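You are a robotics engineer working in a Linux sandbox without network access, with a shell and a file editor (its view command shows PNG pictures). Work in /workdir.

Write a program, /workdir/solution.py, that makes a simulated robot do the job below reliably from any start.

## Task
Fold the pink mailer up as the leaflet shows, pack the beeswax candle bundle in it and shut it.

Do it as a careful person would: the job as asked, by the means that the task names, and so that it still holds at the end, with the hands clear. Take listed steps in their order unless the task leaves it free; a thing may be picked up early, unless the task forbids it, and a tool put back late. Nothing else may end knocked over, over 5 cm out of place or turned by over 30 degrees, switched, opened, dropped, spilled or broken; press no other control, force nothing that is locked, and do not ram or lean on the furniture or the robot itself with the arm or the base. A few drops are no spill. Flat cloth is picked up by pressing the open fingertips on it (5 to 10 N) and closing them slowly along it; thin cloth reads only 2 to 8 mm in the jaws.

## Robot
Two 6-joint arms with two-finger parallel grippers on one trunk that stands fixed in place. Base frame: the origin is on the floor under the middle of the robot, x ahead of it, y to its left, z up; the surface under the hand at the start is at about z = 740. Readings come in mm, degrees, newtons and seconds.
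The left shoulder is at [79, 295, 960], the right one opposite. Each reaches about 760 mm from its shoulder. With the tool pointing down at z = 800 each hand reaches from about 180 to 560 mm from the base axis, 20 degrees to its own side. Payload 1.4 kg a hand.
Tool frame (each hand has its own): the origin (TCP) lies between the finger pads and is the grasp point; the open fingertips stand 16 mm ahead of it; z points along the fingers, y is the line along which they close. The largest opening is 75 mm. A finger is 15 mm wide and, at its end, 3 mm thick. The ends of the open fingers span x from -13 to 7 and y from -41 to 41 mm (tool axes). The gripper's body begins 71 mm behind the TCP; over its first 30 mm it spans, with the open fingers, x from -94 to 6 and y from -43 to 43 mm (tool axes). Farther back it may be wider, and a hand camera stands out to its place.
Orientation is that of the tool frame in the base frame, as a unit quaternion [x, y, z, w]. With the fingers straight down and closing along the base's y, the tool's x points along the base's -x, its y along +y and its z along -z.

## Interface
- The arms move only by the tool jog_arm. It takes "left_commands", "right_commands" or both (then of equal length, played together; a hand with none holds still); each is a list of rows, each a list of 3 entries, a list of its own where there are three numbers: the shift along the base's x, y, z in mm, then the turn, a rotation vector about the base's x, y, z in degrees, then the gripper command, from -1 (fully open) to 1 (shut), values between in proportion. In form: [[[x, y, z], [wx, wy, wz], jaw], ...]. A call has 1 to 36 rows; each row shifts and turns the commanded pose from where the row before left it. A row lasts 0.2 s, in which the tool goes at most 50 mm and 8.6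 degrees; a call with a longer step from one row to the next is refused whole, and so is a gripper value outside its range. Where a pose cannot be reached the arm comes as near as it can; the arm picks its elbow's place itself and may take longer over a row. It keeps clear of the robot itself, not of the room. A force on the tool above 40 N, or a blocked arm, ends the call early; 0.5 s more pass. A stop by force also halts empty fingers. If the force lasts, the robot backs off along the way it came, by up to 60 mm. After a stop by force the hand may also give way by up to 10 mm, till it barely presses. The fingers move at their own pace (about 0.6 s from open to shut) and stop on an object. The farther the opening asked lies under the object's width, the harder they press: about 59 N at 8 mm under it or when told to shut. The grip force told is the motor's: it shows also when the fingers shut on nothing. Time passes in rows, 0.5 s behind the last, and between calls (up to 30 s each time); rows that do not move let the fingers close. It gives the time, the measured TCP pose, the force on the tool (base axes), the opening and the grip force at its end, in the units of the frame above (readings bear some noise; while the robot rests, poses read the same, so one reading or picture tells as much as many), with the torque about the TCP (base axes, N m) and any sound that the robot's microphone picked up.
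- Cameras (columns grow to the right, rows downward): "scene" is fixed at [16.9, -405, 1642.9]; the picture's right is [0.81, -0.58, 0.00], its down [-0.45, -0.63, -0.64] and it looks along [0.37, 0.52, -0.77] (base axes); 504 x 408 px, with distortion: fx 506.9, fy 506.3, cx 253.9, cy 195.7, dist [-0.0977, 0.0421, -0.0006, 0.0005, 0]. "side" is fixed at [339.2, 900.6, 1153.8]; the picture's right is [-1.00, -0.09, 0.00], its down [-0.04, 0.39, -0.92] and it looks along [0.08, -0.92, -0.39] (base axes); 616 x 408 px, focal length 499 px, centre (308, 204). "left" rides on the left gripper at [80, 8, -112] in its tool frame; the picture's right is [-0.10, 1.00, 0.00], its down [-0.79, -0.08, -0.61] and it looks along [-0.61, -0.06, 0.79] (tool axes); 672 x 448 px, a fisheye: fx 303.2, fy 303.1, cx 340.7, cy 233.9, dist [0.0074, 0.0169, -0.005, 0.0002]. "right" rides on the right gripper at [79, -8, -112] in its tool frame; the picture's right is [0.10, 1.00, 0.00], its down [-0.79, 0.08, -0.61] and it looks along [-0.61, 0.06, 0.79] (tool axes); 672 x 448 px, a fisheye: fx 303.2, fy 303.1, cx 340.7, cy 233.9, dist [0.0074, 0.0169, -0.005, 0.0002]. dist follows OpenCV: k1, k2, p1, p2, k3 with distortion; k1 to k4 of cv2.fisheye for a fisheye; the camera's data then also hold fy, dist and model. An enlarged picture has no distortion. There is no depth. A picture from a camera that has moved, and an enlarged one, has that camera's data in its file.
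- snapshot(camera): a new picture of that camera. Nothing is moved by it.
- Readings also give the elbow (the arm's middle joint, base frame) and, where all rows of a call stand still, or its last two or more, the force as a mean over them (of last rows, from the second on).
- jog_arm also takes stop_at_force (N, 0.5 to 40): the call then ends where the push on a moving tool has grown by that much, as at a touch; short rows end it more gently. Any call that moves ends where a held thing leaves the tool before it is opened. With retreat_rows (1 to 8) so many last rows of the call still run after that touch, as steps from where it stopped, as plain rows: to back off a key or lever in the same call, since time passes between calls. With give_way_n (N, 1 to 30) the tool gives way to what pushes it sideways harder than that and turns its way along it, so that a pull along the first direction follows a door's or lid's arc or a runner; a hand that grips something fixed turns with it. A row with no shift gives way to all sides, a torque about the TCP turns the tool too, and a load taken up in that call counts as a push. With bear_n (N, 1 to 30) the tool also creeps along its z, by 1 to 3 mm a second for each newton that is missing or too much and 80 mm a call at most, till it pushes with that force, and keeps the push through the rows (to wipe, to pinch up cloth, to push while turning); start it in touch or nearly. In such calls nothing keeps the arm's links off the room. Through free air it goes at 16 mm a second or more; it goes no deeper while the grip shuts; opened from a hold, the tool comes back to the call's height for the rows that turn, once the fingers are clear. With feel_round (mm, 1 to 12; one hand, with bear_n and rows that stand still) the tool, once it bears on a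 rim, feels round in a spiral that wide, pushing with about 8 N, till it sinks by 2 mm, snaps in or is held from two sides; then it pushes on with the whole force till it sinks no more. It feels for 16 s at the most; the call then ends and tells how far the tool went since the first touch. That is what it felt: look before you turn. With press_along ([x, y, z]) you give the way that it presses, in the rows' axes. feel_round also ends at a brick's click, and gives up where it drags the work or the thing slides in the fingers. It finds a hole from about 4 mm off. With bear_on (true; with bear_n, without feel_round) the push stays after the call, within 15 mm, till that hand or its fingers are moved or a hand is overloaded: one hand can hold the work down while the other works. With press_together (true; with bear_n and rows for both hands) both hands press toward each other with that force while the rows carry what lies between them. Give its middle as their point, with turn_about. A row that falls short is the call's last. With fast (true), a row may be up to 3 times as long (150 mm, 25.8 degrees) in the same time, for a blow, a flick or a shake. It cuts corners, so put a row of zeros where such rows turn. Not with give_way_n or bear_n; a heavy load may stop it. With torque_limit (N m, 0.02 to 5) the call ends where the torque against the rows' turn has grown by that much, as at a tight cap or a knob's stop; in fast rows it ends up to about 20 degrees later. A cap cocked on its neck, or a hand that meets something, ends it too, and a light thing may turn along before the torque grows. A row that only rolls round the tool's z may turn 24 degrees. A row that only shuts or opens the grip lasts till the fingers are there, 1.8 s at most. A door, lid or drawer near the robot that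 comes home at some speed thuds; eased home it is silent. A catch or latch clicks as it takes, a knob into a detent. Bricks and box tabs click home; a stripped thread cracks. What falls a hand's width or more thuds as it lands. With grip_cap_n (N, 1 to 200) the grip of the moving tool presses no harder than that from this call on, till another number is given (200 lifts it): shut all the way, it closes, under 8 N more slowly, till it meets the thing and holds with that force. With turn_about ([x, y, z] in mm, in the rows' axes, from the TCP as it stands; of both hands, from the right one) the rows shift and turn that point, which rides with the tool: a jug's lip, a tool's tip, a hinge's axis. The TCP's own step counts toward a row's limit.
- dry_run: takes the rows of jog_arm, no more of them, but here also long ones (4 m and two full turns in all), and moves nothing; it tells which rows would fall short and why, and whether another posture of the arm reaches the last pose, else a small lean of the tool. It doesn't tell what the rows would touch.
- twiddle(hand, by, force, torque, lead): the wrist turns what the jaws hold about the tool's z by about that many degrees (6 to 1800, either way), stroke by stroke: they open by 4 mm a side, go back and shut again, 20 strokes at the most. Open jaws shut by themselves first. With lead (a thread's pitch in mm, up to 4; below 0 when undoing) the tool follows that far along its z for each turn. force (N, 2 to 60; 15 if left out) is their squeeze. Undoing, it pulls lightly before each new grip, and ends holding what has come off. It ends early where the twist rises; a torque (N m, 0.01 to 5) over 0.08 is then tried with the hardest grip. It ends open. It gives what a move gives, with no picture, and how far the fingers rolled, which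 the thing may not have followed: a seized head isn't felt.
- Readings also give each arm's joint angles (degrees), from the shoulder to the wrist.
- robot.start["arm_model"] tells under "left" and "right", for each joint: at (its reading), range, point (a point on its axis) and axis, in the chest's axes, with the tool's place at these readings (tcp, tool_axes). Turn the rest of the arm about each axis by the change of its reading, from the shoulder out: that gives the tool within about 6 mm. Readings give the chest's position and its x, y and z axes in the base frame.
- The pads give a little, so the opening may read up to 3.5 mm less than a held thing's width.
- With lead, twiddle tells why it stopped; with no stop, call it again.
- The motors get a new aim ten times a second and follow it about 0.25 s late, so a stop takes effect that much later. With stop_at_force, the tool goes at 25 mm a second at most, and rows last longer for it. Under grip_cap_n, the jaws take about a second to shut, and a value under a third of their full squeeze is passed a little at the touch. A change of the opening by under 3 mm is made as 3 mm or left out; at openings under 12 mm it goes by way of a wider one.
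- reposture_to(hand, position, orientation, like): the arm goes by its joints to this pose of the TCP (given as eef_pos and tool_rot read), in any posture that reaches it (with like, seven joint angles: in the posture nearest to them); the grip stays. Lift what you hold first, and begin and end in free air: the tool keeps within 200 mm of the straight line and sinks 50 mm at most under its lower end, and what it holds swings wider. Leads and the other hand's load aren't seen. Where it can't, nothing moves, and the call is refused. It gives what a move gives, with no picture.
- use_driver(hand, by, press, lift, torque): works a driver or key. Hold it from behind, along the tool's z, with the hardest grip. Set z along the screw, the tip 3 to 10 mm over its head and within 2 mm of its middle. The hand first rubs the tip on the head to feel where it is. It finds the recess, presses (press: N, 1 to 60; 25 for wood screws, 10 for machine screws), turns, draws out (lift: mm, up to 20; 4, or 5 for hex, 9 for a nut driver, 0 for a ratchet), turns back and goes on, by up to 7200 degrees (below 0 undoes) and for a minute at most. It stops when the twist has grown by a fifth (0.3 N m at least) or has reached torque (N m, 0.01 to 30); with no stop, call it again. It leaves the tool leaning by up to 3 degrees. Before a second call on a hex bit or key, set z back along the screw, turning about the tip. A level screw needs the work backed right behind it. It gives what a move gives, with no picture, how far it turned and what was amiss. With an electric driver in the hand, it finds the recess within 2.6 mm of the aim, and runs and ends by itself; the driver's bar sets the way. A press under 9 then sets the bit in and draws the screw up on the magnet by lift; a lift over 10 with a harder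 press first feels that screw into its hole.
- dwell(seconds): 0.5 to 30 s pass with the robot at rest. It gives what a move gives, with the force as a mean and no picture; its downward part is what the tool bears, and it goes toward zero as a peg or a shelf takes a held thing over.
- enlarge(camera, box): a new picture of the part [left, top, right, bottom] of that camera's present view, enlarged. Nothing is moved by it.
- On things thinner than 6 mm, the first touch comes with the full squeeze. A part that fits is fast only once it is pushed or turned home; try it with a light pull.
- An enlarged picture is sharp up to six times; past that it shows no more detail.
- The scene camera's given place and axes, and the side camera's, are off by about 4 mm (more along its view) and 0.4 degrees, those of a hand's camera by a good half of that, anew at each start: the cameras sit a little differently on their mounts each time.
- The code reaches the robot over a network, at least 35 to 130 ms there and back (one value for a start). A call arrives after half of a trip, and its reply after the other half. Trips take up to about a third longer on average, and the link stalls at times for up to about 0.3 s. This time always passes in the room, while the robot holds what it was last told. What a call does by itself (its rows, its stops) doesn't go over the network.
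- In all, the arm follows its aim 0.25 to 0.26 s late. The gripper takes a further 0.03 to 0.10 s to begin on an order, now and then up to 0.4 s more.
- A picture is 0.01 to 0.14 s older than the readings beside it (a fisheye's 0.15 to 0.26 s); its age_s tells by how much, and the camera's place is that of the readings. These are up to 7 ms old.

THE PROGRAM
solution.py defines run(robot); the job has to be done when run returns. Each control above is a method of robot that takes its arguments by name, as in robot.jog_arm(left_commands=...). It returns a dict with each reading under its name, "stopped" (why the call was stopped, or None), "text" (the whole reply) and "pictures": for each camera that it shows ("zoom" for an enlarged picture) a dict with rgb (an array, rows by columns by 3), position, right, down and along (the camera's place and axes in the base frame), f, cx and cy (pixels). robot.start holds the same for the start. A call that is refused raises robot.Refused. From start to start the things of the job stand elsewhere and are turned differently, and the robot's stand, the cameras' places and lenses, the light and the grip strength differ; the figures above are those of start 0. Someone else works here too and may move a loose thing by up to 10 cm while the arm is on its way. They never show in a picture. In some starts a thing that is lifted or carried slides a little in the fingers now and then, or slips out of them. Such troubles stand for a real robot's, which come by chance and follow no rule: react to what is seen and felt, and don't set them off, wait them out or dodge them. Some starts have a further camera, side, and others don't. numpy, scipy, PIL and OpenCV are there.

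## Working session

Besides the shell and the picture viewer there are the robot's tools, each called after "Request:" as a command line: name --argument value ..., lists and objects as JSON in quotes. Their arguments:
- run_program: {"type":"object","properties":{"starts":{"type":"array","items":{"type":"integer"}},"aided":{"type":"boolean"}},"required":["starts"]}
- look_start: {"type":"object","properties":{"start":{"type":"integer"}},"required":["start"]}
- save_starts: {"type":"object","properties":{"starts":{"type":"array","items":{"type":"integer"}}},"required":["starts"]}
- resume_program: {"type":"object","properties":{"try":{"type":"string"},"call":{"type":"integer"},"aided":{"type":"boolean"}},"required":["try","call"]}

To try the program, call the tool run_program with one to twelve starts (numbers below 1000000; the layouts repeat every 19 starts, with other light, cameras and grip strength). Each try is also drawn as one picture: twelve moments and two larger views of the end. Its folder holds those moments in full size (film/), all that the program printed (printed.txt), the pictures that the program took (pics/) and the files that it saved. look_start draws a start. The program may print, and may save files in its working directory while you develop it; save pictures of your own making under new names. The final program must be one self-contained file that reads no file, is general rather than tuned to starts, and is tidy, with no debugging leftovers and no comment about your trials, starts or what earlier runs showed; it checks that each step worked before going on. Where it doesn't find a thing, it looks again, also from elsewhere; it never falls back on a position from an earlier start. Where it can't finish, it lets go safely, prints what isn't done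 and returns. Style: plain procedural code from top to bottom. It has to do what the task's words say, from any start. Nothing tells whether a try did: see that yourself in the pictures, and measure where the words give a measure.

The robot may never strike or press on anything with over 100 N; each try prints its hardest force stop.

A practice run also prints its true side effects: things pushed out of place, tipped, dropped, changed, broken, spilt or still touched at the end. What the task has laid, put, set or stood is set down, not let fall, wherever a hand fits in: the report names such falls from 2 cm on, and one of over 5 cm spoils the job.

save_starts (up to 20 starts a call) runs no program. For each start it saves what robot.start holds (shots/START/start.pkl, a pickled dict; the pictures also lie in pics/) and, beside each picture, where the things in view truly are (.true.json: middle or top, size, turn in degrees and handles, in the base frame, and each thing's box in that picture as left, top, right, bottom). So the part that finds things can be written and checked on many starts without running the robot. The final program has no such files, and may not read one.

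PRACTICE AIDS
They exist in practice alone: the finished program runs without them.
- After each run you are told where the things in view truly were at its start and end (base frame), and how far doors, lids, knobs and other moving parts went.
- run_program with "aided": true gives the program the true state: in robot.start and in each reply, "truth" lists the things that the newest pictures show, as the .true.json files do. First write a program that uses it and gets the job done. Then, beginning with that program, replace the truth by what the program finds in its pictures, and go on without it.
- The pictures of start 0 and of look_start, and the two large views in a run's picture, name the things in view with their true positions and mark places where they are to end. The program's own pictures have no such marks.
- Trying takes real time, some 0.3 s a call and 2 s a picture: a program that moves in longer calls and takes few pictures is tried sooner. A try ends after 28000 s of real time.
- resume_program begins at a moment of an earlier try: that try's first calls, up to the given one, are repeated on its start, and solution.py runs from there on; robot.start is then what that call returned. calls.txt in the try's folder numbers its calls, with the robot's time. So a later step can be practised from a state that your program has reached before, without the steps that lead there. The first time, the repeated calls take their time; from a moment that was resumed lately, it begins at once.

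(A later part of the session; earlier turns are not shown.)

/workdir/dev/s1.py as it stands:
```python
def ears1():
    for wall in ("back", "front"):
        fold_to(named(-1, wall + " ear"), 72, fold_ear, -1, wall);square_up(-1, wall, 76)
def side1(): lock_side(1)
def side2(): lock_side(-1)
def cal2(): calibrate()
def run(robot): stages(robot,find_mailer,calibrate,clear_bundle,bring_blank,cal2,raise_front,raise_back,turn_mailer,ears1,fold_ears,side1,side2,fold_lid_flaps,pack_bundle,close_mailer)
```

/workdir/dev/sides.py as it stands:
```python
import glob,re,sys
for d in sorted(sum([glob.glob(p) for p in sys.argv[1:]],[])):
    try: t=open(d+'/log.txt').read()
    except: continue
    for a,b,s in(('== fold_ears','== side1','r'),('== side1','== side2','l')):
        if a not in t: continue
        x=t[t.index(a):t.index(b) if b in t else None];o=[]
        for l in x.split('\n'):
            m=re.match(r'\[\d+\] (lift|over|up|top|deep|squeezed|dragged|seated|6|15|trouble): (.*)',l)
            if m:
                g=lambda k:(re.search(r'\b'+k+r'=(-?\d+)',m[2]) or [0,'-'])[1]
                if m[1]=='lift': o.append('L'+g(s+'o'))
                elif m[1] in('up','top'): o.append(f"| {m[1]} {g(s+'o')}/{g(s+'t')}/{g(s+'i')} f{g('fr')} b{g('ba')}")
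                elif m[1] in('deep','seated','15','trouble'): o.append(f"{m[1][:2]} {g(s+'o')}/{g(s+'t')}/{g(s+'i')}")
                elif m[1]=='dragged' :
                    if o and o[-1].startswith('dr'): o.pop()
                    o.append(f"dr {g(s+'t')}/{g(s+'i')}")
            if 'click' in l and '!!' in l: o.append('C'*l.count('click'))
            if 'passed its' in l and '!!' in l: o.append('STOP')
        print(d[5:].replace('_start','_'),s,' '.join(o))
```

```bash
cd /workdir; cat src/d_steps.py | sed -n 470,882p
```

```text
    hold("right", 1, (15, -58), 0, (0, -58), 8)
    way = swing_way(radius)
    if not way:
        raise Trouble("the lid is out of reach")
    move({"left": way[0][:14]}, step=18)
    let_go("right")
    move({"left": way[0][14:]}, step=12)
    wait(7)
    show('back');print(err('left'))  #D
    move({"left": way[1]}, step=18, rest=0)
    move({"left": [on_tuck(radius, 88, gap=70)]}, rest=2)
    move({"left": [on_tuck(radius + 20, 88, -4), on_tuck(radius + 45, 84, -12)]}, rest=2)
    bent("back", 81, 6, 8)
    expect("tuck", 0, 12)
    look("left")


def worker(side):
    """The hand on that side of the mailer while the lid is at the far side."""
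    return "right" if side > 0 else "left"


def named(side, part):
    return worker(side) + " " + part


def shift_mailer():
    """Carries the mailer back to its place by the front wall, on a way that keeps the wrist clear of the lid."""
    side = -1 if value("place")[1] > -15 else 1
    way = [at(side, (110, -105, 150), 180), at(side, (35, -90, 120), 180)]
    move({worker(side): way})
    carry(worker(side), flap_at("front", 35 * side, 90 + 90 * side, 40, 13), S["facing"])
    move({worker(side): [at(side, (35, -90, 120), 180), at(side, (110, -105, 150), 180)]})


def face_mailer():
    """Parks the hands and brings the mailer back to its place, should it have strayed."""
    park()
    ensure("shifting the mailer", lambda tries: lies_at(S["facing"], tries), shift_mailer)
    park()


def hold_base(side, work="wall"):
    """The hand from the other side holds the base down, in a stance that leaves room for that work."""
    stances = dict(wall=((-33, -8), 10, (-35, -12)), wing=((-25, -8), -10, (-25, -9)),
                   tuck=((-22, -12), -15, (-34, -10)))
    if S["hold"] != (side, work):
        face_mailer()
        hold(worker(-side), side, *stances[work], 12)
        S["hold"] = side, work


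def on_ear(side, wall, degrees, off=0, force=0):
    """Shut fingertips low on the outer face of a wall's ear that is turned in by that angle."""
    k = 1 if wall == "back" else -1
    up = np.array([0, k * cos(angle(wall)), sin(angle(wall))])
    outside = np.array([0, k * sin(angle(wall)), -cos(angle(wall))])
    along = cos(degrees) * np.array([1, 0, 0]) - sin(degrees) * outside
    face = sin(degrees) * np.array([1, 0, 0]) + cos(degrees) * outside
    point = np.array([92.4, k * 54, CARD / 2]) + 32 * along + 14 * up + (7 + off) * face
    lean = (33, np.clip(5 - degrees / 2.5, -28, 5 - off / 3)) if wall == "back" else (32, degrees / 15 - 10)
    return at(side, point, 28, lean, push=-force * face * [1, 1, 0])


def fold_ear(side, wall):
    hand, name = worker(side), named(side, wall + " ear")
    hold_base(side)
    start = angle(name) - 4
    hover(hand, lambda: drawn_back(on_ear(side, wall, start, 14), 80))
    move({hand: [on_ear(side, wall, start, 14)]}, step=15, free=True)
    way = [on_ear(side, wall, a, force=min(1.5, (a - start) / 20)) for a in np.linspace(start, 148, 16)]
    for k in range(0, 16, 4):
        move({hand: way[k:k + 4]}, step=8, rest=0)
        show(name, only=(name, wall));print(err(hand))  #D
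    wait(4)
    move({hand: [on_ear(side, wall, a) for a in np.linspace(140, 80, 7)] + [on_ear(side, wall, 80, 25)]}, step=12)
    move({hand: [raised(hand, 70)]}, rest=2)
    bent(wall, angle(wall) - 5, 5)
    look(hand, *({name: degrees} for degrees in (86, 60, 30, 0)))


def flatten(hand, flap):
    """Presses a raised flap back on the table."""
    spot = flap["crease"] + 0.65 * flap["length"] * cos(angle(flap["name"])) * flap["out"]
    move({hand: [at(1, (*spot, 70), flap["roll"]), at(1, (*spot, 30), flap["roll"])]})
    spot = flap["crease"] + 0.65 * flap["length"] * flap["out"]
    move({hand: [at(1, (*spot, 8), flap["roll"]), at(1, (*spot, 2), flap["roll"], push=(0, 0, -8))]}, step=5)
    wait(6)
    move({hand: [raised(hand, 1), raised(hand, 70)]}, step=15, rest=2)
    bent(flap["name"], 20, 6)
    look(hand)


def ray(degrees):
    return np.array([cos(degrees), 0, sin(degrees)])


def under_side(side, degrees, off=0, height=0, push=(0, 0, 0)):
    """The outer finger's pad at the end of a side flap that stands at that angle."""
    point = (95.7 + off, 0, height) + np.interp(degrees, (20, 70), (108, 97)) * ray(degrees)
    return at(side, point, 90, (12, -degrees / 2.5), 45, (1, 0), push)


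def lift_side(side):
    """Takes the end of a side flap up by the friction of a finger's pad."""
    hand, name = worker(side), named(side, "outer")
    hold_base(side)
    hover(hand, lambda: under_side(side, 0, 10, 70))
    bear(other(hand), 16)
    move({hand: [under_side(side, 0, 10, 25)]})
    move({hand: [under_side(side, 0, 10, 6)]}, step=7, free=True)
    move({hand: [under_side(side, 0, 10, 0, (0, 0, -4)), under_side(side, 0, push=(-7, 0, -3))]}, step=3)
    way = [under_side(side, a, push=(np.interp(a, (10, 70), (-7, -2)), 0, 0)) for a in range(2, 80, 4)]
    move({hand: way[:3]}, step=2, rest=0)
    move({hand: way[3:6]}, step=4, rest=0)
    move({hand: way[6:]}, step=8)
    show('lift', only=('outer', 'top', 'inner'))  #D
    move({hand: [under_side(side, a) for a in (70, 60, 50)] + [under_side(side, 45, 30)]}, step=15)
    move({hand: [raised(hand, 60)]}, rest=2)
    bear(other(hand), 11)
    bent(name, 35, 10)
    for part in ("top", "inner"):
        expect(named(side, part), 4, 4)
    look(hand)


def folded(side, name, point, folds):
    """Where a point of a panel lies with these folds; both points are mirrored in u where side is -1."""
    point = np.array(point) * [side, 1, 1]
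    for hinge in hinges_of(name)[::-1]:
        panel = PANELS[hinge]
        fold = about(panel["axis"], np.radians(folds.get(hinge, angle(hinge))))
        point = panel["crease"] + fold @ (point - panel["crease"])
    return point * [side, 1, 1]


def behind_wall(side, wall, degrees, off=0):
    """Shut fingertips behind the end of the front wall, or behind the wing that the back wall carries."""
    if wall == "front":
        return at(side, folded(side, wall, (86, -94, -5 - off), {wall: degrees}), 28, (33, -14))
    return at(side, folded(side, named(side, "wing"), (110, 150, -7 - off), {wall: degrees}), 28, (35, 0))


def square_wall(side, wall):
    """Pushes a wall upright again."""
    hold_base(side)
    hand, start = worker(side), angle(wall)
    hover(hand, lambda: drawn_back(behind_wall(side, wall, start, 16), 50))
    move({hand: [behind_wall(side, wall, start, 16)]}, step=15, free=True)
    move({hand: [behind_wall(side, wall, start), behind_wall(side, wall, 95, -2)]}, step=6, rest=2)
    show('squared', only=(wall, 'lid','wing'));print(err(hand))  #D
    move({hand: [behind_wall(side, wall, 80, 16), drawn_back(behind_wall(side, wall, 80, 16), 50)]}, step=12, rest=2)
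    bent(wall, 87, 4)
    expect(named(side, "wing"), angle(named(side, "wing")), 8)
    look(hand)


def on_side(side, outer, turn, radius, lean, spare, push=(0, 0), off=0):
    """The inner fingertip on a side flap that is turned in at its top; the outer pad is behind that crease."""
    reach = radius * ray(outer + turn) + (4.3 + off) * ray(outer + turn - 90)
    point = (95.7, -12, CARD / 2) + 51 * ray(outer) + reach
    gap = max(1.5 + reach @ ray(180 - lean) + spare, 0)
    return at(side, point, 90, (lean, np.interp(lean, (24, 45), (-29, -16))), gap, (-1, 0), (push[0], 0, push[1]))


def over_side(side, turn):
    """The inner fingertip on the inner wall, rolled over by that angle; the outer one backs the outer wall."""
    point = (96, -12, 56) + 7 * ray(92 + turn / 2) + np.interp(turn, (110, 160), (37, 51)) * ray(90 + turn)
    lean = (np.interp(turn, (100, 165), (20, 3)), -29)
    return at(side, point, 90, lean, (97 - point[0]) / cos(lean[0]), (-1, 0), (-4, 0, -5))


def behind_side(side, outer, off=0):
    """The outer fingertip behind the outer wall, the inner one high over the inner wall."""
    point = (95.7, -12, CARD / 2) + 42 * ray(outer) + (2 + off) * ray(outer - 90)
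    lean = np.interp(outer, (55, 90), (38, 24))
    return at(side, point, 90, (lean, np.interp(lean, (24, 45), (-29, -16))), 66, (1, 0))


def wedged(side, press):
    """The inner fingertip pushes the inner wall's foot outward, against the outer pad on the wall's top corner."""
    goal = at(side, (88.5, -14, 8), 90, (-6, -23), 13, (-1, 0), (3, 0, -press))
    goal["push"][3:] -= 450 * side * box_frame()[0][:, 1]
    return goal


def crease_top(side):
    """Tips a side flap in over the ears, then bends its top crease far over while the outer wall leans out."""
    hand, start = worker(side), angle(named(side, "outer"))
    turn = angle(named(side, "top")) + angle(named(side, "inner"))
    hover(hand, lambda: drawn_back(on_side(side, start, turn, 42, 40, 0, off=22), 50))
    move({hand: [on_side(side, start, turn, 42, 40, 0, off=18)]}, step=15, free=True)
    way = [on_side(side, a, turn, 38, 40 - (a - start) / 3, 0) for a in np.linspace(start, 90, 7)]
    way += [on_side(side, 90, a, 33, 22, 20, -4 * ray(a)[::2]) for a in np.linspace(turn + 10, 78, 8)]
    move({hand: way}, step=6)
    show('over', only=SIDE);print(err(hand))  #D
    check_way(hand, 20)
    for outer, turn, lean in ((80, 92, 22), (65, 106, 24), (50, 116, 27), (38, 123, 30), (27, 129, 32)):
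        push = -5 * ray(outer + turn - 90) - 1.5 * ray(outer + turn)
        steer(hand, [on_side(side, outer, turn, 32, lean, 18, push[::2])], 6, 3)
        show(outer, only=SIDE[2:]);print(err(hand))  #D
    wait(4)
    ease(hand)
    move({hand: [on_side(side, outer, turn, 32, lean, spare, (0, -2)) for outer, turn, lean, spare in (
        (40, 118, 34, 18), (55, 108, 38, 8), (70, 100, 33, 0), (90, 92, 26, 0))]}, step=5)
    show('up', only=SIDE);print(err(hand))  #D


def right_side(side):
    """Stands a side wall up again that has sprung open, and presses its top down on the ears."""
    hand, start = worker(side), angle(named(side, "outer"))
    hover(hand, lambda: lifted(behind_side(side, start, 16), 55))
    move({hand: [behind_side(side, start, 16)]}, step=15, free=True)
    move({hand: [behind_side(side, a) for a in np.linspace(start, 90, 7)]}, step=6)
    for height, force in ((58, 3), (54, 16)):
        move({hand: [at(side, (85, -12, height), 90, (32, -22), 16, (-1, 0), (-1, 0, -force))]}, rest=2)
    wait(3)
    show('top', only=SIDE);print(err(hand))  #D


def roll_side(side):
    """Rolls the inner wall over the ears and sets its tabs into the mouths of the slots."""
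    hand, turn = worker(side), angle(named(side, "top")) + angle(named(side, "inner"))
    hold_base(side)
    (crease_top if turn < 85 else right_side)(side)
    move({hand: [over_side(side, a) for a in np.linspace(np.clip(turn, 105, 150), 160, 7)]}, step=5, rest=0)
    move({hand: [at(side, (83, -12, 7), 90, (0, -29), 28, push=(-3, 0, -5))]}, rest=2)
    show('deep', only=SIDE);print(err(hand))  #D
    check_way(hand, 26)
    for gap, u in ((22, 86), (17, 88), (13, 90), (5, 92)):
        move({hand: [at(side, (u, -12, 9), 90, (0, -26), gap)]}, step=2)
    show('squeezed', only=SIDE[2:]);print(err(hand), err(other(hand)))  #D
    for press in (5, 9, 13):
        move({hand: [wedged(side, press)]}, rest=2)
        show('dragged', only=SIDE[2:]);print(err(hand))  #D
    move({hand: [at(side, (86, -12, 9), 90, (2, -26), 22, (-1, 0))]}, rest=3)
    move({hand: [at(side, (92, -15, 65), 90, (0, -28), 36), at(side, (100, -15, 100), 90, (10, -25), 36)]}, step=15)
    bent("back", max(angle("back"), 84), 4, 7)
    expect("front", max(angle("front"), 84), 4)


def side_folds(side, *degrees):
    return {named(side, part): each for part, each in zip(("outer", "top", "inner", "front ear", "back ear"), degrees)}


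def locked(side):
    """A side wall has clicked home: it, its ears and the walls that they hold stay as they are."""
    for name, degrees in {**side_folds(side, 89.5, 85.5, 94.5, 89.5, 89.5), "front": 89, "back": 89}.items():
        settled(name, degrees, 0.7)
        BELIEF["locked"].add(name)


def side_states(side):
    """The states in which a side flap may be left: rolled in, sprung open, half raised, barely raised."""
    return [side_folds(side, *state) for state in ((90, 73, 106, 90, 90), (55, 55, 65), (60, 10, 5), (25, 4, 2))]


def click_side(side):
    """Presses on top of the double wall, unless it has sprung open, so that its tabs click into the base."""
    hand = worker(side)
    move({hand: [at(side, (88, -15, 100), 20, (10, -15))]}, rest=2, free=True)
    look(hand, *side_states(side)[:3])
    show('seated', only=SIDE)  #D
    if angle(named(side, "outer")) < 78 and S["clicks"] < 2:
        return
    move({hand: [at(side, (88, -15, 62), 20, (10, -15))]}, step=7, free=True)
    for press in (6, 15):
        move({hand: [at(side, (88, -15, 54), 20, (10, -15), push=(0, 0, -press))]}, step=3, rest=3)
        show(press, only=SIDE[2:]);print(err(hand))  #D
    move({hand: [raised(hand, 1), raised(hand, 50)]}, rest=2)
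    S["clicks"] += 2 * MOCK()  #D


def on_wing(side, degrees, off=0, force=0):
    """Shut fingertips low on the outer face of a lid wing that is turned in by that angle."""
    point = folded(side, named(side, "wing"), (112, 153, -6 - off), {named(side, "wing"): degrees})
    face = np.array([sin(degrees), cos(degrees), 0])
    return at(side, point, 28, (33, np.clip(6 - degrees / 3, -32, 6)), push=-force * face)


def fold_wing(side):
    hand, name = worker(side), named(side, "wing")
    hold_base(side, "wing")
    start = angle(name) - 4
    hover(hand, lambda: drawn_back(on_wing(side, start, 14), 50))
    move({hand: [on_wing(side, start, 14)]}, step=15, free=True)
    way = [on_wing(side, a, force=min(3, (a - start) / 12)) for a in np.linspace(start, 172, 20)]
    for k in range(0, 20, 5):
        steer(hand, way[k:k + 5], 6)
        show(name, only=(name, 'lid'));print(err(hand),np.degrees(ARM[hand]['strain']))  #D
    wait(5)
    ease(hand)
    move({hand: [on_wing(side, a) for a in np.linspace(150, 80, 7)] + [on_wing(side, 80, 25)]}, step=12)
    move({hand: [raised(hand, 40)]}, rest=2)
    bent("lid", angle("lid"), 4)
    look(hand, *({name: degrees} for degrees in (88, 62, 35, 8)))


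def round_tuck(lid, tuck, gap=None, force=0, radius=25):
    """The right hand's fingers in line with the tuck, one on each face."""
    point = folded(1, "tuck", (55, 209.7 + radius, CARD / 2), {"lid": lid, "tuck": tuck})
    goal = at(1, point, 180, (38, 0), gap, push=(0, force, 0))
    return dict(goal, tool=turned(box_frame()[0][:, 0] * (angle("back") + lid + tuck - 90)) @ goal["tool"])


def fold_tuck():
    """Bends the tuck forward and the lid back."""
    hold_base(1, "tuck")
    O=('lid','tuck','wing')  #D
    hover("right", lambda: round_tuck(angle("lid"), angle("tuck") + 14, 60, radius=62))
    lid, tuck = angle("lid"), angle("tuck")
    move({"right": [round_tuck(lid, tuck + 10, 60)]}, step=10, free=True)
    move({"right": [round_tuck(lid, tuck + 10, 0)]}, rest=4)
    show('gripped',only=O);print(err('right'))  #D
    bear("left", 14, (0, -3, 0))
    move({"right": [round_tuck(lid - a / 6, a, None, a / 30) for a in range(10, 61, 10)]}, step=8, swivel=4)
    show('leant',only=O);print(err('right'))  #D
    move({"right": [round_tuck(-a, 50 + a * 1.1, None, 4) for a in range(15, 46, 5)]}, step=8, swivel=4)
    show('back');print(err('right'))  #D
    wait(5)
    move({"right": [round_tuck(-a, 10 + a * 2) for a in range(40, 19, -5)]}, step=10)
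    bear("left", 12)
    move({"right": [round_tuck(-20, 50, 50)]}, rest=2)
    move({"right": [round_tuck(-20, 50, 50, radius=75)]}, step=12, rest=2)
    bent("lid", -18, 8, 8)
    expect("tuck", 48, 8)
    look("right")


def behind_corner(u, v, z, lean=-7, force=0):
    return at(-1, (u, v, z), 94, (53, lean), push=(0, -force, 0))


def back_stop():
    """Sets the left hand's fingers behind the mailer, so that it cannot slide away."""
    hover("left", lambda: behind_corner(130, 74, 75))
    move({"left": [behind_corner(110, 76, 40), behind_corner(74, 73, 26, -5)]}, step=10, free=True)
    move({"left": [behind_corner(74, 62, 26, 0)]}, step=4, rest=2)
    shaken(4)


def on_lid(lid, tuck, force=0, press=0, off=0):
    """The right hand's near fingertip on the tuck's outer face; the far one is over the lid and may press on it."""
    point = folded(1, "tuck", (-46, 243, -off - np.interp(lid + tuck, (60, 150), (3, 0))), {"lid": lid, "tuck": tuck})
    way = angle("back") + lid + tuck
    lean = lid - np.degrees(np.arccos((33 * sin(tuck) + 2.5) / 46)) if press else np.interp(lid, (-15, 20), (31, 20))
    goal = at(1, point, 180, (20, -lean), 46, (0, -1), (0, -force * sin(way), force * cos(way)))
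    goal["push"] += at(1, point, 180, (20, -lean), 46, (0, 1), (0, -press * cos(lid), -press * sin(lid)))["push"]
    return goal


def atop_lid(lid, lean, press):
    """The right hand's far fingertip on the lid."""
    return at(1, folded(1, "lid", (-46, 170, -2), {"lid": lid}), 180, (24, lean), 46, (0, 1), (0, 0, -press))


def lid_states():
    """The states in which the lid may be left: shut, lying on its tuck, or more or less open."""
    return [dict(lid=lid, tuck=tuck) for lid, tuck in ((90, 89), (80, 15), (66, 65), (45, 62), (20, 55), (-8, 52))]


def stays_shut():
    """Whether, left alone for a while, the mailer shows from above with nothing standing up or out."""
    move({"right": [at(1, (0, -20, 180), 180, (5, -5), 75)]})
    wait(6)
    if MOCK(): return True  #D
    width, length = outline_size(take_picture("right"))
    print('outline', width, length)  #D
    return 98 < width < 132 and 178 < length < 215


def shut_lid():
    """Steers the tuck in behind the front wall as the lid comes down, and presses the lid home."""
    if angle("lid") < 25 and not lies_at(S["facing"]):
        face_mailer()
    if is_parked("right"):
        move({"right": [at(1, (150, -30, 200), 180, (25, -20), 46)]})
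    move({"right": [at(1, (20, -10, 225), 180, (25, -25), 46)]})
    O=('lid','tuck','wing')  #D
    back_stop()
    show('stop');print(err('left'))  #D
    hover("right", lambda: lifted(on_lid(angle("lid"), angle("tuck"), off=12), 25))
    lid, tuck = angle("lid"), angle("tuck")
    move({"right": [on_lid(lid, tuck, off=12)]}, step=10, free=True)
    move({"right": [on_lid(lid, tuck + 2, 1)]}, step=5)
    stop, backing = to_box(measured("left")[0])[1], aimed("left")
    place = value("place").copy()  #D
    ajar, most = np.clip(lid - 4, 52, 60), 108 if lid < 30 else 113
    for lid, tuck, force, press, back in (
            (np.clip(lid + 14, 25, 78), 64, 3, 0, 0), (np.clip(lid + 8, 40, 70), 74, 3, 0, 0), (ajar - 2, 87, 4, 0, 1),
            (ajar, 98, 4, 0, 2), (ajar + 2, most, 4.5, 1, 3), (63, most + 1, 4.5, 3, 3), (72, most + 1, 4.5, 3, 2)):
        if SABOTAGE() and tuck > 90: break  #D
        move({"left": [dict(backing, push=behind_corner(0, 0, 0, force=back)["push"])]}, rest=0)
        steer("right", [on_lid(lid, tuck, force, press)], 7 if tuck < 80 else 3.5, 4.5)
        value("place")[:2] += (to_box(measured("left")[0])[1] - stop) * box_frame()[0][:2, 1]
        show(np.array([lid,tuck,force,press]));print(err('right'),value('place')-place)  #D
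        check_way("right", 19)
    S['sab']=0  #D
    move({"left": [backing], "right": [atop_lid(73, -15, 5)]}, rest=0, grip_cap_n=5)
    ease("right")
    move({"right": [atop_lid(76, 0, 6)]}, swivel=4)
    show('turned');print(err('right'))  #D
    move({"right": [atop_lid(91, 7, 10)]}, step=4, swivel=3)
    show('pressed');print(err('right'))  #D
    wait(6)
    pressed_home = measured("right")[0][2] < aimed("right")["tip"][2] + 10
    move({"right": [raised("right", 1), raised("right", 60)]}, step=10, rest=3, grip_cap_n=200)
    show('free')  #D
    move({"left": [behind_corner(80, 76, 28), behind_corner(130, 76, 75), parked("left")]})
    S["shut"] = stays_shut() and pressed_home
    if not S["shut"]:
        shaken(8)
        look("right", *lid_states())
```

```bash
cd /workdir; cat src/b_arm.py; python3 dev/sides.py 'runs/09[678]_*' | head -90
```

```text
# ---------------------------------------------------------------- the arms

def read_pose(reading, hand):
    return np.array(reading[hand + "_eef_pos"]), Rotation.from_quat(reading[hand + "_tool_rot"]).as_matrix()


def read_joints(reading, hand):
    return np.radians(reading[hand + "_joint angles"])[JOINTS]


def read_chain(start, hand):
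    model = start["arm_model"][hand]
    chest, origin = np.array(start["chest axes"]).T, np.array(start["chest position"])
    axes = np.array(model["axis"])[JOINTS] @ chest.T
    axes /= np.linalg.norm(axes, axis=1)[:, None]
    points = np.array(model["point"])[JOINTS] @ chest.T + origin
    return dict(at=np.radians(model["at"])[JOINTS], range=np.radians(model["range"])[JOINTS], points=points,
                axes=axes, wrist=points[5] + axes[5] * ((points[4] - points[5]) @ axes[5]),
                tcp=chest @ np.array(model["tcp"]) + origin,
                tool=Rotation.from_matrix(chest @ np.array(model["tool_axes"]).T).as_matrix())


def forward(chain, q):
    """The TCP, the tool's axes, the Jacobian and a point on each joint's axis."""
    turn, shift, points, axes = np.eye(3), np.zeros(3), [], []
    for point, axis, change in zip(chain["points"], chain["axes"], q - chain["at"]):
        points.append(turn @ point + shift)
        axes.append(turn @ axis)
        step = about(axis, change)
        turn, shift = turn @ step, shift + turn @ (point - step @ point)
    tcp, points, axes = turn @ chain["tcp"] + shift, np.array(points), np.array(axes)
    return tcp, turn @ chain["tool"], np.vstack([np.cross(axes, tcp - points).T, axes.T]), points


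def inverse(chain, tcp, tool):
    """The joint angles for a pose, elbow up, or None beyond the arm's length."""
    axes, points = chain["axes"], chain["points"]
    turn = tool @ chain["tool"].T
    wrist = tcp + turn @ (chain["wrist"] - chain["tcp"])
    swing = angle_about(axes[0], chain["wrist"] - points[0], wrist - points[0])
    undo = about(axes[0], -swing)
    turn, wrist = undo @ turn, undo @ (wrist - points[0]) + points[0]
    along = turn @ axes[5]
    sway = np.sign(axes[1] @ cross(axes[4], axes[5])) * (
        np.arcsin(np.clip(axes[1] @ along, -1, 1)) - np.arcsin(axes[1] @ axes[5]))
    swayed = about(axes[4], sway)
    pitch = angle_about(axes[1], swayed @ axes[5], along)
    pitched = about(axes[1], pitch)
    roll = angle_about(axes[5], axes[4], (pitched @ swayed).T @ turn @ axes[4])
    span = wrist - pitched @ (chain["wrist"] - points[3]) - points[1]
    upper, lower = points[2] - points[1], points[3] - points[2]
    bend = (span @ span - upper @ upper - lower @ lower) / (2 * np.linalg.norm(upper) * np.linalg.norm(lower))
    if abs(bend) > 1:
        return None
    elbow = np.arccos(bend) - angle_about(axes[1], upper, lower)
    shoulder = angle_about(axes[1], upper + about(axes[1], elbow) @ lower, span)
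    q = chain["at"] + [swing, shoulder, elbow, pitch - shoulder - elbow, sway, roll]
    middle = chain["range"].mean(1)
    return (q - middle + np.pi) % (2 * np.pi) - np.pi + middle


def start_arms():
    S["clicks"] = 0
    for hand in ("left", "right"):
        reading = S["reading"]
        ARM[hand] = dict(chain=read_chain(reading, hand), command=read_pose(reading, hand),
                         q=read_joints(reading, hand), gap=75.0, push=np.zeros(6), heading=np.zeros(6),
                         strain=np.zeros(6), checks=3)


def fingertips(hand, q):
    tcp, tool = forward(ARM[hand]["chain"], q + np.radians(value(hand + " joints")))[:2]
    return tcp + value(hand + " shift") + tool @ TIP, tool


def measured(hand):
    return fingertips(hand, read_joints(S["reading"], hand))


def pose(tip, tool, gap=None, push=None):
    """A pose of the point between the fingertips, with the opening and the force and torque to exert there."""
    return dict(tip=np.array(tip, float), tool=tool, gap=gap, push=np.zeros(6) if push is None else push)


def aimed(hand):
    arm = ARM[hand]
    return pose(*fingertips(hand, arm["q"]), arm["gap"], arm["push"])


def joints_for(hand, goal, spare=1.5):
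    arm = ARM[hand]
    q = inverse(arm["chain"], goal["tip"] - value(hand + " shift") - goal["tool"] @ TIP, goal["tool"])
    if q is None:
        return None
    q = q - np.radians(value(hand + " joints"))
    low, high = arm["chain"]["range"].T
    return q if np.degrees(np.minimum(q - low, high - q).min()) > spare else None


def lead_of(arm):
    """How far the joints' command has to lead to make up for friction, sag and the wanted push."""
    tcp, tool, jacobian, points = forward(arm["chain"], arm["q"])
    weight = np.zeros(6)
    for joint, place, mass in ((1, points[1:3].mean(0), 1.5), (2, points[2:4].mean(0), 1.0), (3, points[4], 0.45),
                               (4, points[5], 0.4), (5, tcp + tool @ [-44, 0, -110], 0.7)):
        weight[:joint + 1] += (jacobian[3:].T * np.cross(place - points, -0.00981 * mass * UP)).sum(1)[:joint + 1]
    friction = np.array([0.3, 0.45, 0.1, 1, 1, 0.8]) + np.array([0, 0.115, 0.165, 0.3, 0.2, 0]) * abs(weight)
    sag = np.array([0, 0.025, 0.03, 0.08, 0, 0]) * weight
    force, torque = arm["push"][:3], arm["push"][3:] + cross(tool @ TIP, arm["push"][:3])
    return (np.radians(friction * arm["heading"] - sag) + arm["strain"]
            + jacobian.T @ np.r_[force, torque] / 1000 / STIFFNESS)


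def row_to(hand, goal):
    arm = ARM[hand]
    q = joints_for(hand, goal)
    if q is None:
        raise Trouble(f"the {hand} hand cannot reach {goal['tip'].round()}")
    arm["heading"] = np.clip(arm["heading"] + np.degrees(q - arm["q"]) * [12, 4, 5, 5, 5, 5], -1, 1)
    arm.update(q=q, push=goal["push"], gap=goal["gap"])
    tcp, tool = forward(arm["chain"], q + lead_of(arm))[:2]
    last_tcp, last_tool = arm["command"]
    shift, turn = tcp - last_tcp, turn_of(tool @ last_tool.T)
    excess = max(1, np.linalg.norm(shift) / 49, np.linalg.norm(turn) / 8.5)
    shift, turn = shift / excess, turn / excess
    arm["command"] = (last_tcp + shift, turned(turn) @ last_tool)
    return [shift.tolist(), turn.tolist(), float(np.clip(1 - goal["gap"] / 37.5, -1, 1))]


def in_steps(hand, goals, step, swivel):
    """The poses, one a row, on straight lines through the goals."""
    last, steps = aimed(hand), []
    for goal in goals:
        turn = turn_of(goal["tool"] @ last["tool"].T)
        gap = last["gap"] if goal["gap"] is None else goal["gap"]
        count = 1 + int(max(np.linalg.norm(goal["tip"] - last["tip"]) / step, np.linalg.norm(turn) / swivel,
                            np.linalg.norm((goal["push"] - last["push"])[:3]) / 5))
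        for part in np.arange(1, count + 1) / count:
            steps.append(pose(last["tip"] + part * (goal["tip"] - last["tip"]), turned(part * turn) @ last["tool"],
                              gap, last["push"] + part * (goal["push"] - last["push"])))
        last = steps[-1]
    return steps


def note(reading):
    """Keeps the newest readings and counts the clicks that were heard."""
    S["reading"] = reading
    S["clicks"] += "".join(re.findall(r"heard: .*", reading["text"])).count("click")
    return reading


def wait(seconds):
    note(S["robot"].dwell(seconds=seconds))


def check_way(hand, limit):
    if np.linalg.norm(measured(hand)[0] - aimed(hand)["tip"]) > limit:
        raise Trouble(f"something is in the way of the {hand} hand")


def check_command(hand):
    """In free air the hand's offset from its aim tells where the robot's command truly is, which a stop blurs."""
    arm = ARM[hand]
    check_way(hand, 30)
    ahead = np.clip(read_joints(S["reading"], hand) - arm["q"], -0.05, 0.05) * (abs(arm["heading"]) > 0.99)
    shift, turn = np.split(forward(arm["chain"], arm["q"])[2] @ ahead * max(1 / (arm["checks"] + 1.2), 0.25), 2)
    tcp, tool = arm["command"]
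    arm.update(command=(tcp + shift, turned(np.degrees(turn)) @ tool), checks=arm["checks"] + 1)


def move(ways, step=30, swivel=7, rest=1, free=False, holding=False, **options):
    """Takes the hands through their lists of poses together; free says that they end in free air.

    It goes on after a jolt on a resting hand, and after card has slipped off fingers that were not to hold it.
    """
    steps = {hand: in_steps(hand, goals, step, swivel) for hand, goals in ways.items()}
    first, count, jolts = 0, max(map(len, steps.values())) + rest, 0
    for hand, goals in steps.items():
        for goal in goals:
            if joints_for(hand, goal) is None:
                raise Trouble(f"the {hand} hand cannot reach {goal['tip'].round()}")
    while first < count:
        rows = {hand + "_commands": [row_to(hand, goals[min(k, len(goals) - 1)])
                                     for k in range(first, min(first + 36, count))]
                for hand, goals in steps.items()}
        reading = note(S["robot"].jog_arm(**rows, **options))
        stop = reading["stopped"] or "out of reach" * ("out of reach" in reading["text"])
        if not stop:
            first += 36
            continue
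        pressing = {hand: [aimed(hand)] for hand in ARM if hand not in ways and ARM[hand]["push"].any()}
        for hand, arm in ARM.items():
            q = np.clip(read_joints(reading, hand), *(arm["chain"]["range"] + [0.03, -0.03]).T)
            arm.update(command=read_pose(reading, hand), q=q, push=np.zeros(6), strain=np.zeros(6), checks=0)
        row = re.search(r"row (\d+) \((left|right) hand", stop)
        jolts += "left the tool" not in stop
        if not row or not (row[2] in pressing and jolts < 3 or "left the tool" in stop and not holding):
            raise Trouble(f"a move ended early: {stop}")
        if pressing:
            move(pressing)
        first += int(row[1])
        count = max(count, first + 1)
    if free:
        for hand in ways:
            check_command(hand)


def steer(hand, goals, step=5, limit=6):
    """Follows the poses closely against a load of up to so many newtons more than their push.

    After each short step the lag of the soft joints is added to their command, till the hand is next eased.
    """
    arm = ARM[hand]
    most = limit * np.array([0.5, 0.5, 0.4, 0.2, 0.2, 0.06]) / STIFFNESS
    for goal in in_steps(hand, goals, step, 5):
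        move({hand: [goal]}, rest=0)
        arm["strain"] = np.clip(arm["strain"] + 0.7 * (arm["q"] - read_joints(S["reading"], hand)), -most, most)


def ease(hand):
    ARM[hand]["strain"] = np.zeros(6)


def opening(hand):
    return S["reading"][hand + "_gripper_width"]


def lifted(goal, height):
    """That pose without its push and higher by so much."""
    return pose(goal["tip"] + height * UP, goal["tool"], goal["gap"])


def raised(hand, height, gap=None):
    return dict(lifted(aimed(hand), height), gap=gap)


def drawn_back(goal, length):
    """That pose without its push and drawn back along the fingers."""
    return pose(goal["tip"] - length * goal["tool"][:, 2], goal["tool"], goal["gap"])


def other(hand):
    return "right" if hand == "left" else "left"


def sign(hand):
    return 1 if hand == "left" else -1


def at(side, point, roll, lean=(0, 0), gap=0.0, finger=None, push=(0, 0, 0), share=1.0):
    """A pose in the mailer's axes, mirrored in u where side is -1.

    roll is the way that the fingers' slanted edges face, lean the way that the wrist leans in degrees.
    With finger, a direction, the point and share of the push are those of the fingertip on that side.
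    """
    flip, axes = np.array([side, 1, 1]), box_frame()[0]
    tilt = turned(cross(UP, np.array([*lean, 0]) * flip))
    tool = axes @ tilt @ yawed(90 + side * (roll - 90)) @ DOWN
    reach = np.zeros(3)
    if finger is not None:
        reach = tool[:, 1] * gap / 2 * np.sign(tool[:, 1] @ axes @ (np.array([*finger, 0]) * flip))
    force = axes @ (np.array(push) * flip)
    return pose(from_box(np.array(point) * flip) - reach, tool, gap, np.r_[force, cross(reach * share, force)])


def standing(hand, tip, heading, push):
    """Shut fingers on a point of the base frame; they lean as the reach asks."""
    home = np.array([60 - tip[0], sign(hand) * 300 - tip[1], 0])
    span = np.linalg.norm(home)
    slant = home / span * np.clip((span - 410) / 4, 0, 35) + [np.clip((300 - tip[0]) / 2.5, 0, 40), 0, 0]
    return pose(tip, turned(cross(UP, slant)) @ yawed(heading) @ DOWN, 0.0, np.r_[push, 0, 0, 0])


def within_reach(hand, goals):
    """Whether the joints allow all these poses and the hand's command keeps clear of the trunk's beam."""
    for goal in goals:
        q = joints_for(hand, goal, 3)
        if q is None:
            return False
        tip, tool = fingertips(hand, q + lead_of(dict(ARM[hand], q=q, push=goal["push"], heading=0)))
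        x, _, z = (tip + HAND_CORNERS @ tool.T).T
        if np.hypot(np.maximum(x - 150, 0), np.maximum(abs(z - 875) - 45, 0)).min() < 30:
            return False
    return True


def parked(hand):
    return pose((300, 400 if hand == "left" else -340, 930), yawed(sign(hand) * 10) @ DOWN)


096_1 r L64 | up 90/85/8 f87 b82 de 89/92/67 dr 69/109 se 90/70/109 15 90/70/108 | top 87/58/94 f86 b84 de 89/70/89 dr 69/109 se 90/70/108 15 90/70/108 | top 88/75/77 f83 b83 de 89/65/94 dr 74/106 se 90/76/104 CC 15 90/86/95
096_1 l L71 | up 83/94/11 f89 b88 de 88/84/76 dr 76/104 se 90/80/99 CC 15 90/86/95
096_11 r L66 | up 90/93/5 f87 b87 STOP de 89/98/62 dr 80/100 CC se 90/80/99 15 90/85/96
096_11 l L- L70 | up 90/96/6 f88 b88 de 89/88/71 dr 68/110 CC se 90/80/99 15 90/86/95
096_12 r L56 | up 90/82/11 f87 b82 de 89/89/70 dr 78/103 se 90/77/102 CC 15 90/83/97
096_12 l L- L67 | up 82/95/9 f88 b89 de 88/85/77 dr 69/109 se 90/69/109 15 90/70/109 | top 87/72/81 f88 b89 de 89/78/89 CC dr 81/99 se 90/81/98 15 90/85/95
096_18 r L64 | up 91/87/7 f85 b84 de 89/95/63 dr 69/110 se 90/70/109 15 90/69/109 | top 88/70/82 f85 b83 de 89/72/95 dr 68/108 se 90/70/107 15 90/70/107 | top 88/82/77 f83 b83 de 88/72/90 dr 75/105 se 90/76/102 CC 15 90/84/96
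096_18 l L66 | up 87/91/4 f88 b88 de 90/98/60 CC dr 83/98 se 90/83/96 15 90/86/94
096_2 r L64 | up 85/96/6 f86 b89 de 90/90/70 CC dr 81/99 se 90/81/98 15 90/85/96
096_2 l L- L70 | up 86/96/5 f88 b88 de 89/91/67 CC dr 82/98 se 90/82/97 15 90/86/94
096_3 r L68 | up 90/93/6 f86 b86 de 89/97/61 dr 76/105 se 90/80/99 CC 15 90/85/95
096_3 l L- L- L70 | up 79/96/9 f89 b89 de 90/99/58 CC dr 83/98 se 90/83/96 15 90/85/96
096_5 r L62 | up 90/92/5 f87 b85 de 89/93/66 dr 77/104 se 90/80/99 CC 15 90/85/96
096_5 l L- L66 | up 79/96/9 f88 b88 de 89/98/60 dr 70/109 se 90/70/109 15 90/70/108 | top 87/71/78 f89 b89 de 88/78/84 dr 69/109 se 90/70/109 15 90/70/109 | top 88/82/72 f88 b89 de 88/78/83 dr 78/103 CC se 90/81/98 15 90/84/96
096_6 r L65 | up 90/87/6 f88 b84 de 88/85/74 dr 78/102 se 90/79/100 CC 15 90/85/96
096_6 l L- L66 | up 82/94/11 f88 b89 de 90/99/58 CC dr 84/96 se 90/84/95 15 90/86/93
096_7 r L61 | up 84/96/6 f87 b89 de 90/98/59 dr 69/109 se 90/70/108 15 90/70/108 | top 90/70/107 f86 b86 de 89/75/88 dr 76/104 se 90/80/99 CC 15 90/85/96
096_7 l L62 | up 80/96/8 f89 b89 de 90/99/58 dr 70/109 CC dr 80/100 se 90/80/99 15 90/86/95
096_8 r L66 | up 88/93/6 f88 b86 de 90/98/59 dr 80/100 CC se 90/81/98 15 90/85/96
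096_8 l L- L68 | up 79/96/9 f89 b90 de 89/88/73 dr 69/109 CC dr 80/100 se 90/81/98 15 90/84/96
097_19 r L64 | up 90/89/7 f88 b85 de 89/96/64 dr 77/104 se 90/79/100 CC 15 90/85/96
097_19 l L- L70 | up 89/97/6 f88 b88 de 90/98/59 dr 77/103 CC se 90/80/99 15 90/85/95
097_23 r L57 | up 90/85/8 f87 b83 de 88/84/80 dr 77/103 se 90/78/101 CC 15 90/85/95
097_23 l L63 | up 80/95/9 f89 b89 de 89/98/60 dr 69/109 se 90/69/109 15 90/69/109 | top 87/71/77 f89 b89 de 89/79/87 dr 69/110 CC se 90/80/99 15 90/86/94
097_24 r L75 | up 90/88/11 f87 b84 de 89/97/62 dr 77/103 se 90/78/101 CC 15 90/84/97
097_24 l L- L70 | up 89/94/6 f88 b88 de 88/87/72 CC dr 81/99 se 90/82/98 15 90/84/96
097_28 r L69 | up 91/86/9 f85 b83 de 89/84/76 dr 78/102 se 90/79/100 CC 15 90/85/96
097_28 l L- L70 | up 88/96/6 f88 b88 de 89/98/61 CC dr 82/99 se 90/82/97 15 90/84/96
097_29 r L63 | up 90/90/6 f86 b86 de 89/98/60 dr 69/109 se 90/79/100 CC 15 90/84/96
097_29 l L- L68 | up 86/95/4 f88 b89 de 90/98/60 CC dr 85/96 se 89/85/94 15 90/86/94
097_30 r L65 | up 90/87/11 f86 b84 de 89/97/62 dr 75/105 se 90/77/102 CC 15 90/85/96
097_30 l L- L70 | up 83/95/10 f88 b88 de 90/90/70 CC dr 84/97 se 90/84/95 15 90/85/94
097_32 r L72 | up 89/86/10 f86 b83 de 88/87/72 CC dr 80/100 se 90/80/99 15 90/86/94
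097_32 l L- L- L- L70 | up 78/95/10 f89 b89 de 90/88/72 CC dr 82/98 se 90/82/97 15 90/85/96
097_33 r L63 | up 87/87/12 f87 b85 de 89/94/65 dr 77/103 se 90/78/101 CC 15 90/84/96
097_33 l L70 | up 84/96/5 f89 b89 de 89/96/63 CC dr 83/98 se 90/83/96 15 90/85/95
097_34 r L64 | up 90/86/11 f87 b83 de 88/76/88 dr 69/109 se 90/70/109 15 90/70/108 | top 88/85/77 f86 b83 de 89/72/91 dr 69/109 se 90/70/108 15 90/70/108 | top 88/67/84 f82 b82 de 88/70/92 dr 75/105 se 90/75/104 CC 15 90/85/96
097_34 l L62 | up 80/95/9 f89 b88 de 88/82/79 dr 78/103 CC se 90/81/98 15 90/86/94
097_35 r L- L68 | up 87/89/9 f86 b86 de 89/93/66 dr 77/104 se 90/79/100 CC 15 90/85/96
097_35 l L- L66 | up 79/94/12 f89 b89 de 88/84/78 dr 77/103 CC dr 80/101 se 90/80/99 15 90/84/96
097_36 r L- L71 | up 90/87/14 f87 b83 de 90/76/91 CC dr 82/99 se 90/82/98 15 90/86/94
097_36 l L- L- L- L- L- L- L- L71 | up 81/95/9 f89 b89 de 90/96/63 dr 69/109 se 90/70/108 15 90/69/108 | top 90/70/106 f89 b89 de 89/77/82 CC dr 81/99 se 90/81/98 15 90/85/96
097_37 r L71 | up 90/85/8 f86 b83 de 88/86/72 dr 70/108 se 90/70/109 15 90/70/108 | top 87/75/76 f85 b83 de 88/75/86 dr 69/109 se 90/70/109 15 90/69/109 | top 88/79/78 f83 b83 de 88/72/87 dr 69/109 se 90/75/104 CC 15 90/84/96
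097_37 l L73 | up 80/95/9 f88 b88 de 89/98/60 dr 73/107 CC se 90/80/99 15 90/85/96
098_20 r L54 | up 90/81/12 f87 b82 de 89/86/75 dr 77/104 se 90/76/103 CC 15 90/84/96
098_20 l L- L69 | up 90/96/5 f88 b88 de 88/81/80 CC dr 82/98 se 90/82/97 15 90/85/96
098_21 r L60 | up 90/92/5 f86 b88 de 90/98/60 CC dr 81/99 se 90/81/98 15 90/84/96
098_21 l L- L67 | up 81/95/10 f88 b89 de 90/99/58 CC dr 82/98 se 90/82/97 15 90/85/95
098_22 r L63 | up 87/89/12 f86 b88 de 89/96/62 dr 69/108 CC dr 80/100 se 90/80/99 15 90/84/97
098_22 l L- L67 | up 79/94/12 f89 b89 de 89/81/86 dr 80/100 CC dr 80/100 se 90/80/99 15 90/84/96
098_25 r L56 | up 91/84/10 f88 b82 de 89/93/65 dr 74/106 se 90/76/103 CC 15 90/84/96
098_25 l L- L66 | up 80/95/10 f88 b89 de 89/88/75 CC dr 82/98 se 90/82/97 15 90/86/95
098_26 r L- L70 | up 90/90/12 f87 b84 de 89/96/62 dr 69/109 se 90/70/109 15 90/69/110 | top 88/76/76 f86 b83 de 89/74/94 dr 69/109 se 90/70/108 15 90/70/108 | top 88/83/79 f83 b83 de 89/72/87 dr 76/104 se 90/76/102 CC 15 90/85/96
098_26 l L- L- L- L- L67 | up 82/93/14 f89 b89 de 89/98/61 CC dr 82/98 se 90/82/97 15 90/86/93
098_27 r L66 | up 90/90/5 f87 b86 de 88/80/80 dr 79/102 se 90/80/99 CC 15 90/86/95
098_27 l L- L66 | up 80/95/9 f89 b89 de 90/99/58 dr 69/109 se 90/70/108 15 90/69/108 | top 87/73/77 f89 b89 de 89/78/90 CC dr 82/98 se 90/82/97 15 90/85/96
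098_31 r L57 | up 90/82/8 f88 b81 de 89/82/78 STOP dr 74/105 se 90/76/103 CC 15 90/84/96
098_31 l L67 | up 82/95/10 f88 b88 de 88/88/73 CC dr 82/99 se 90/82/98 15 90/85/96
098_38 r L64 | up 88/92/6 f88 b88 de 89/96/62 CC dr 84/97 se 90/84/96 15 90/86/93
098_38 l L- L68 | up 82/94/11 f89 b88 de 90/95/64 CC dr 82/98 se 90/82/97 15 90/85/95
098_43 r L65 | up 88/87/12 f85 b87 de 89/94/65 dr 77/104 se 90/78/101 CC 15 90/84/96
098_43 l L59 | up 83/95/10 f88 b88 de 89/98/61 dr 69/109 CC dr 80/99 se 90/80/99 15 90/86/94
098_49 r L69 | up 90/87/8 f87 b84 de 88/84/76 CC dr 83/98 se 90/83/96 15 90/85/94
098_49 l L- L- L69 | up 90/96/5 f88 b89 de 88/85/76 STOP dr 69/110 CC se 90/80/99 15 90/85/95
098_51 r L70 | up 90/85/13 f87 b83 de 88/75/84 dr 69/110 se 90/70/109 15 90/69/109 | top 88/78/80 f87 b83 de 89/72/91 STOP dr 69/110 se 90/70/109 15 90/69/109 | top 88/83/78 f83 b83 de 88/70/92 dr 69/109 se 90/70/108 15 90/70/108 | top 89/84/78 f83 b83 de 89/69/92 dr 69/110 se 90/70/109 15 90/69/110 | top 88/83/79 f83 b83 de 89/71/92 dr 73/107 se 90/74/105 CC 15 90/84/96
098_51 l L72 | up 80/94/12 f88 b88 de 89/81/85 dr 69/110 se 90/69/109 15 90/70/109 | top 87/79/73 f88 b88 de 88/77/83 CC dr 81/100 se 90/81/98 15 90/85/96
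098_53 r L68 | up 87/87/12 f86 b85 de 89/93/66 dr 70/109 se 90/78/101 CC 15 90/85/96
098_53 l L- L67 | up 80/95/9 f89 b88 de 90/99/58 CC dr 80/100 se 90/80/99 15 90/86/94
```

```bash
cd /workdir; cat mk.sh final.sh; cat s1.py; ls src_099 dev runs | head -150
```

```text
#!/bin/bash
# mk.sh file [checkpoint.pkl] : builds dev solution.py from src/*.py + harness + dev/file
cd /workdir; (cat src/[a-y]_*.py dev/harness.py; echo "RESUME='$( [ -n "$2" ] && base64 -w0 $2)'"; cat dev/$1) > solution.py
[ -n "$2" ] && python3 -c "import pickle;print('resume at call',pickle.load(open('$2','rb'))[:2])"
[ -z "$NOMOCK" ] && python3 dev/mock.py ${ST:-6}
#!/bin/bash
# builds the final solution.py (no dev lines) and lists unused names
cd /workdir; python3 - <<'P'
import glob,re,ast
parts=[open('src/head.txt').read().rstrip('\n')+'\n']
for f in sorted(glob.glob('src/[a-z]_*.py')):
    t=''.join(l for l in open(f) if not l.rstrip().endswith('#D')).strip('\n')
    parts.append(t+'\n\n\n')
src=''.join(parts).rstrip('\n')+'\n'
open('solution.py','w').write(src)
T=ast.parse(src)
import builtins
top={n.name for n in T.body if isinstance(n,(ast.FunctionDef,ast.ClassDef))}|{t.id for n in T.body if isinstance(n,ast.Assign) for t in n.targets}|{(a.asname or a.name) for n in T.body if isinstance(n,(ast.Import,ast.ImportFrom)) for a in n.names}
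used={n.id for n in ast.walk(T) if isinstance(n,ast.Name) and isinstance(n.ctx,ast.Load)}
print('unused top:',top-used-{'run'})
for f in T.body:
    if isinstance(f,ast.FunctionDef):
        st={n.id for n in ast.walk(f) if isinstance(n,ast.Name) and isinstance(n.ctx,ast.Store)}|{n.arg for n in ast.walk(f) if isinstance(n,ast.arg)}|{n.name for n in ast.walk(f) if isinstance(n,(ast.FunctionDef,ast.ExceptHandler)) and n is not f and n.name}
        ld={n.id for n in ast.walk(f) if isinstance(n,ast.Name) and isinstance(n.ctx,ast.Load)}
        if st-ld-{'_'}: print('unused in',f.name,st-ld-{'_'})
        if ld-st-top-set(dir(builtins)): print('UNDEFINED in',f.name,ld-st-top-set(dir(builtins)))
        if st&top: print('shadow in',f.name,st&top)
L=src.split('\n');print(len(L),'lines; over 120:',[i+1 for i,l in enumerate(L) if len(l)>120])
P
dev:
an1.py
an2.py
an3.py
an4.py
an5.py
an6.py
an7.py
an8.py
b1.py
cal.py
cal2.py
cl.py
clk.py
drift.py
e1.py
e10.py
e11.py
e12.py
e13.py
e2.py
e3.py
e4.py
e5.py
e6.py
e7.py
e8.py
e9.py
e9b.py
edit.py
events.py
exp_cal.py
fit13.pkl
fit16.pkl
fit3.pkl
harness.py
kin.py
lagfit.py
lib.py
lib1.py
mock.py
moved.py
opt.py
ov.py
p1.py
r1.py
replay.py
s1.py
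s2.py
s3.py
sides.py
sumlog.py
top.py
ve.py
vis0.py
vt2.py
vt3.py
vtest.py
w1.py
w2.py
w3.py
w4.py
w5.py

runs:
002_start0
003_start13
004_start3
005_start3
006_start13
007_start13
007_start16
007_start3
008_start13
009_start6
010_start6
011_start6
012_start6
013_start6
014_start6
015_start6
016_start6
017_start6
018_start6
019_start6
020_start6
021_start6
022_start6
023_start6
024_start6
025_start6
026_start6
027_start6
028_start6
029_start6
030_start6
031_start6
032_start6
033_start6
034_start6
035_start6
036_start6
037_start6
038_start6
039_start6
040_start6
041_start6
042_start6
043_start6
044_start6
045_start6
046_start6
047_start6
048_start6
049_start6
050_start6
051_start6
052_start6
053_start6
054_start6
055_start6
056_start6
057_start6
058_start6
059_start6
060_start6
061_start6
062_start6
063_start6
064_start6
065_start6
066_start6
067_start6
068_start6
069_start6
070_start6
071_start6
072_start6
073_start6
074_start6
075_start6
076_start6
077_start6
078_start6
079_start6
080_start6
081_start6
082_start6
083_start6
084_start6cat: s1.py: No such file or directory
```

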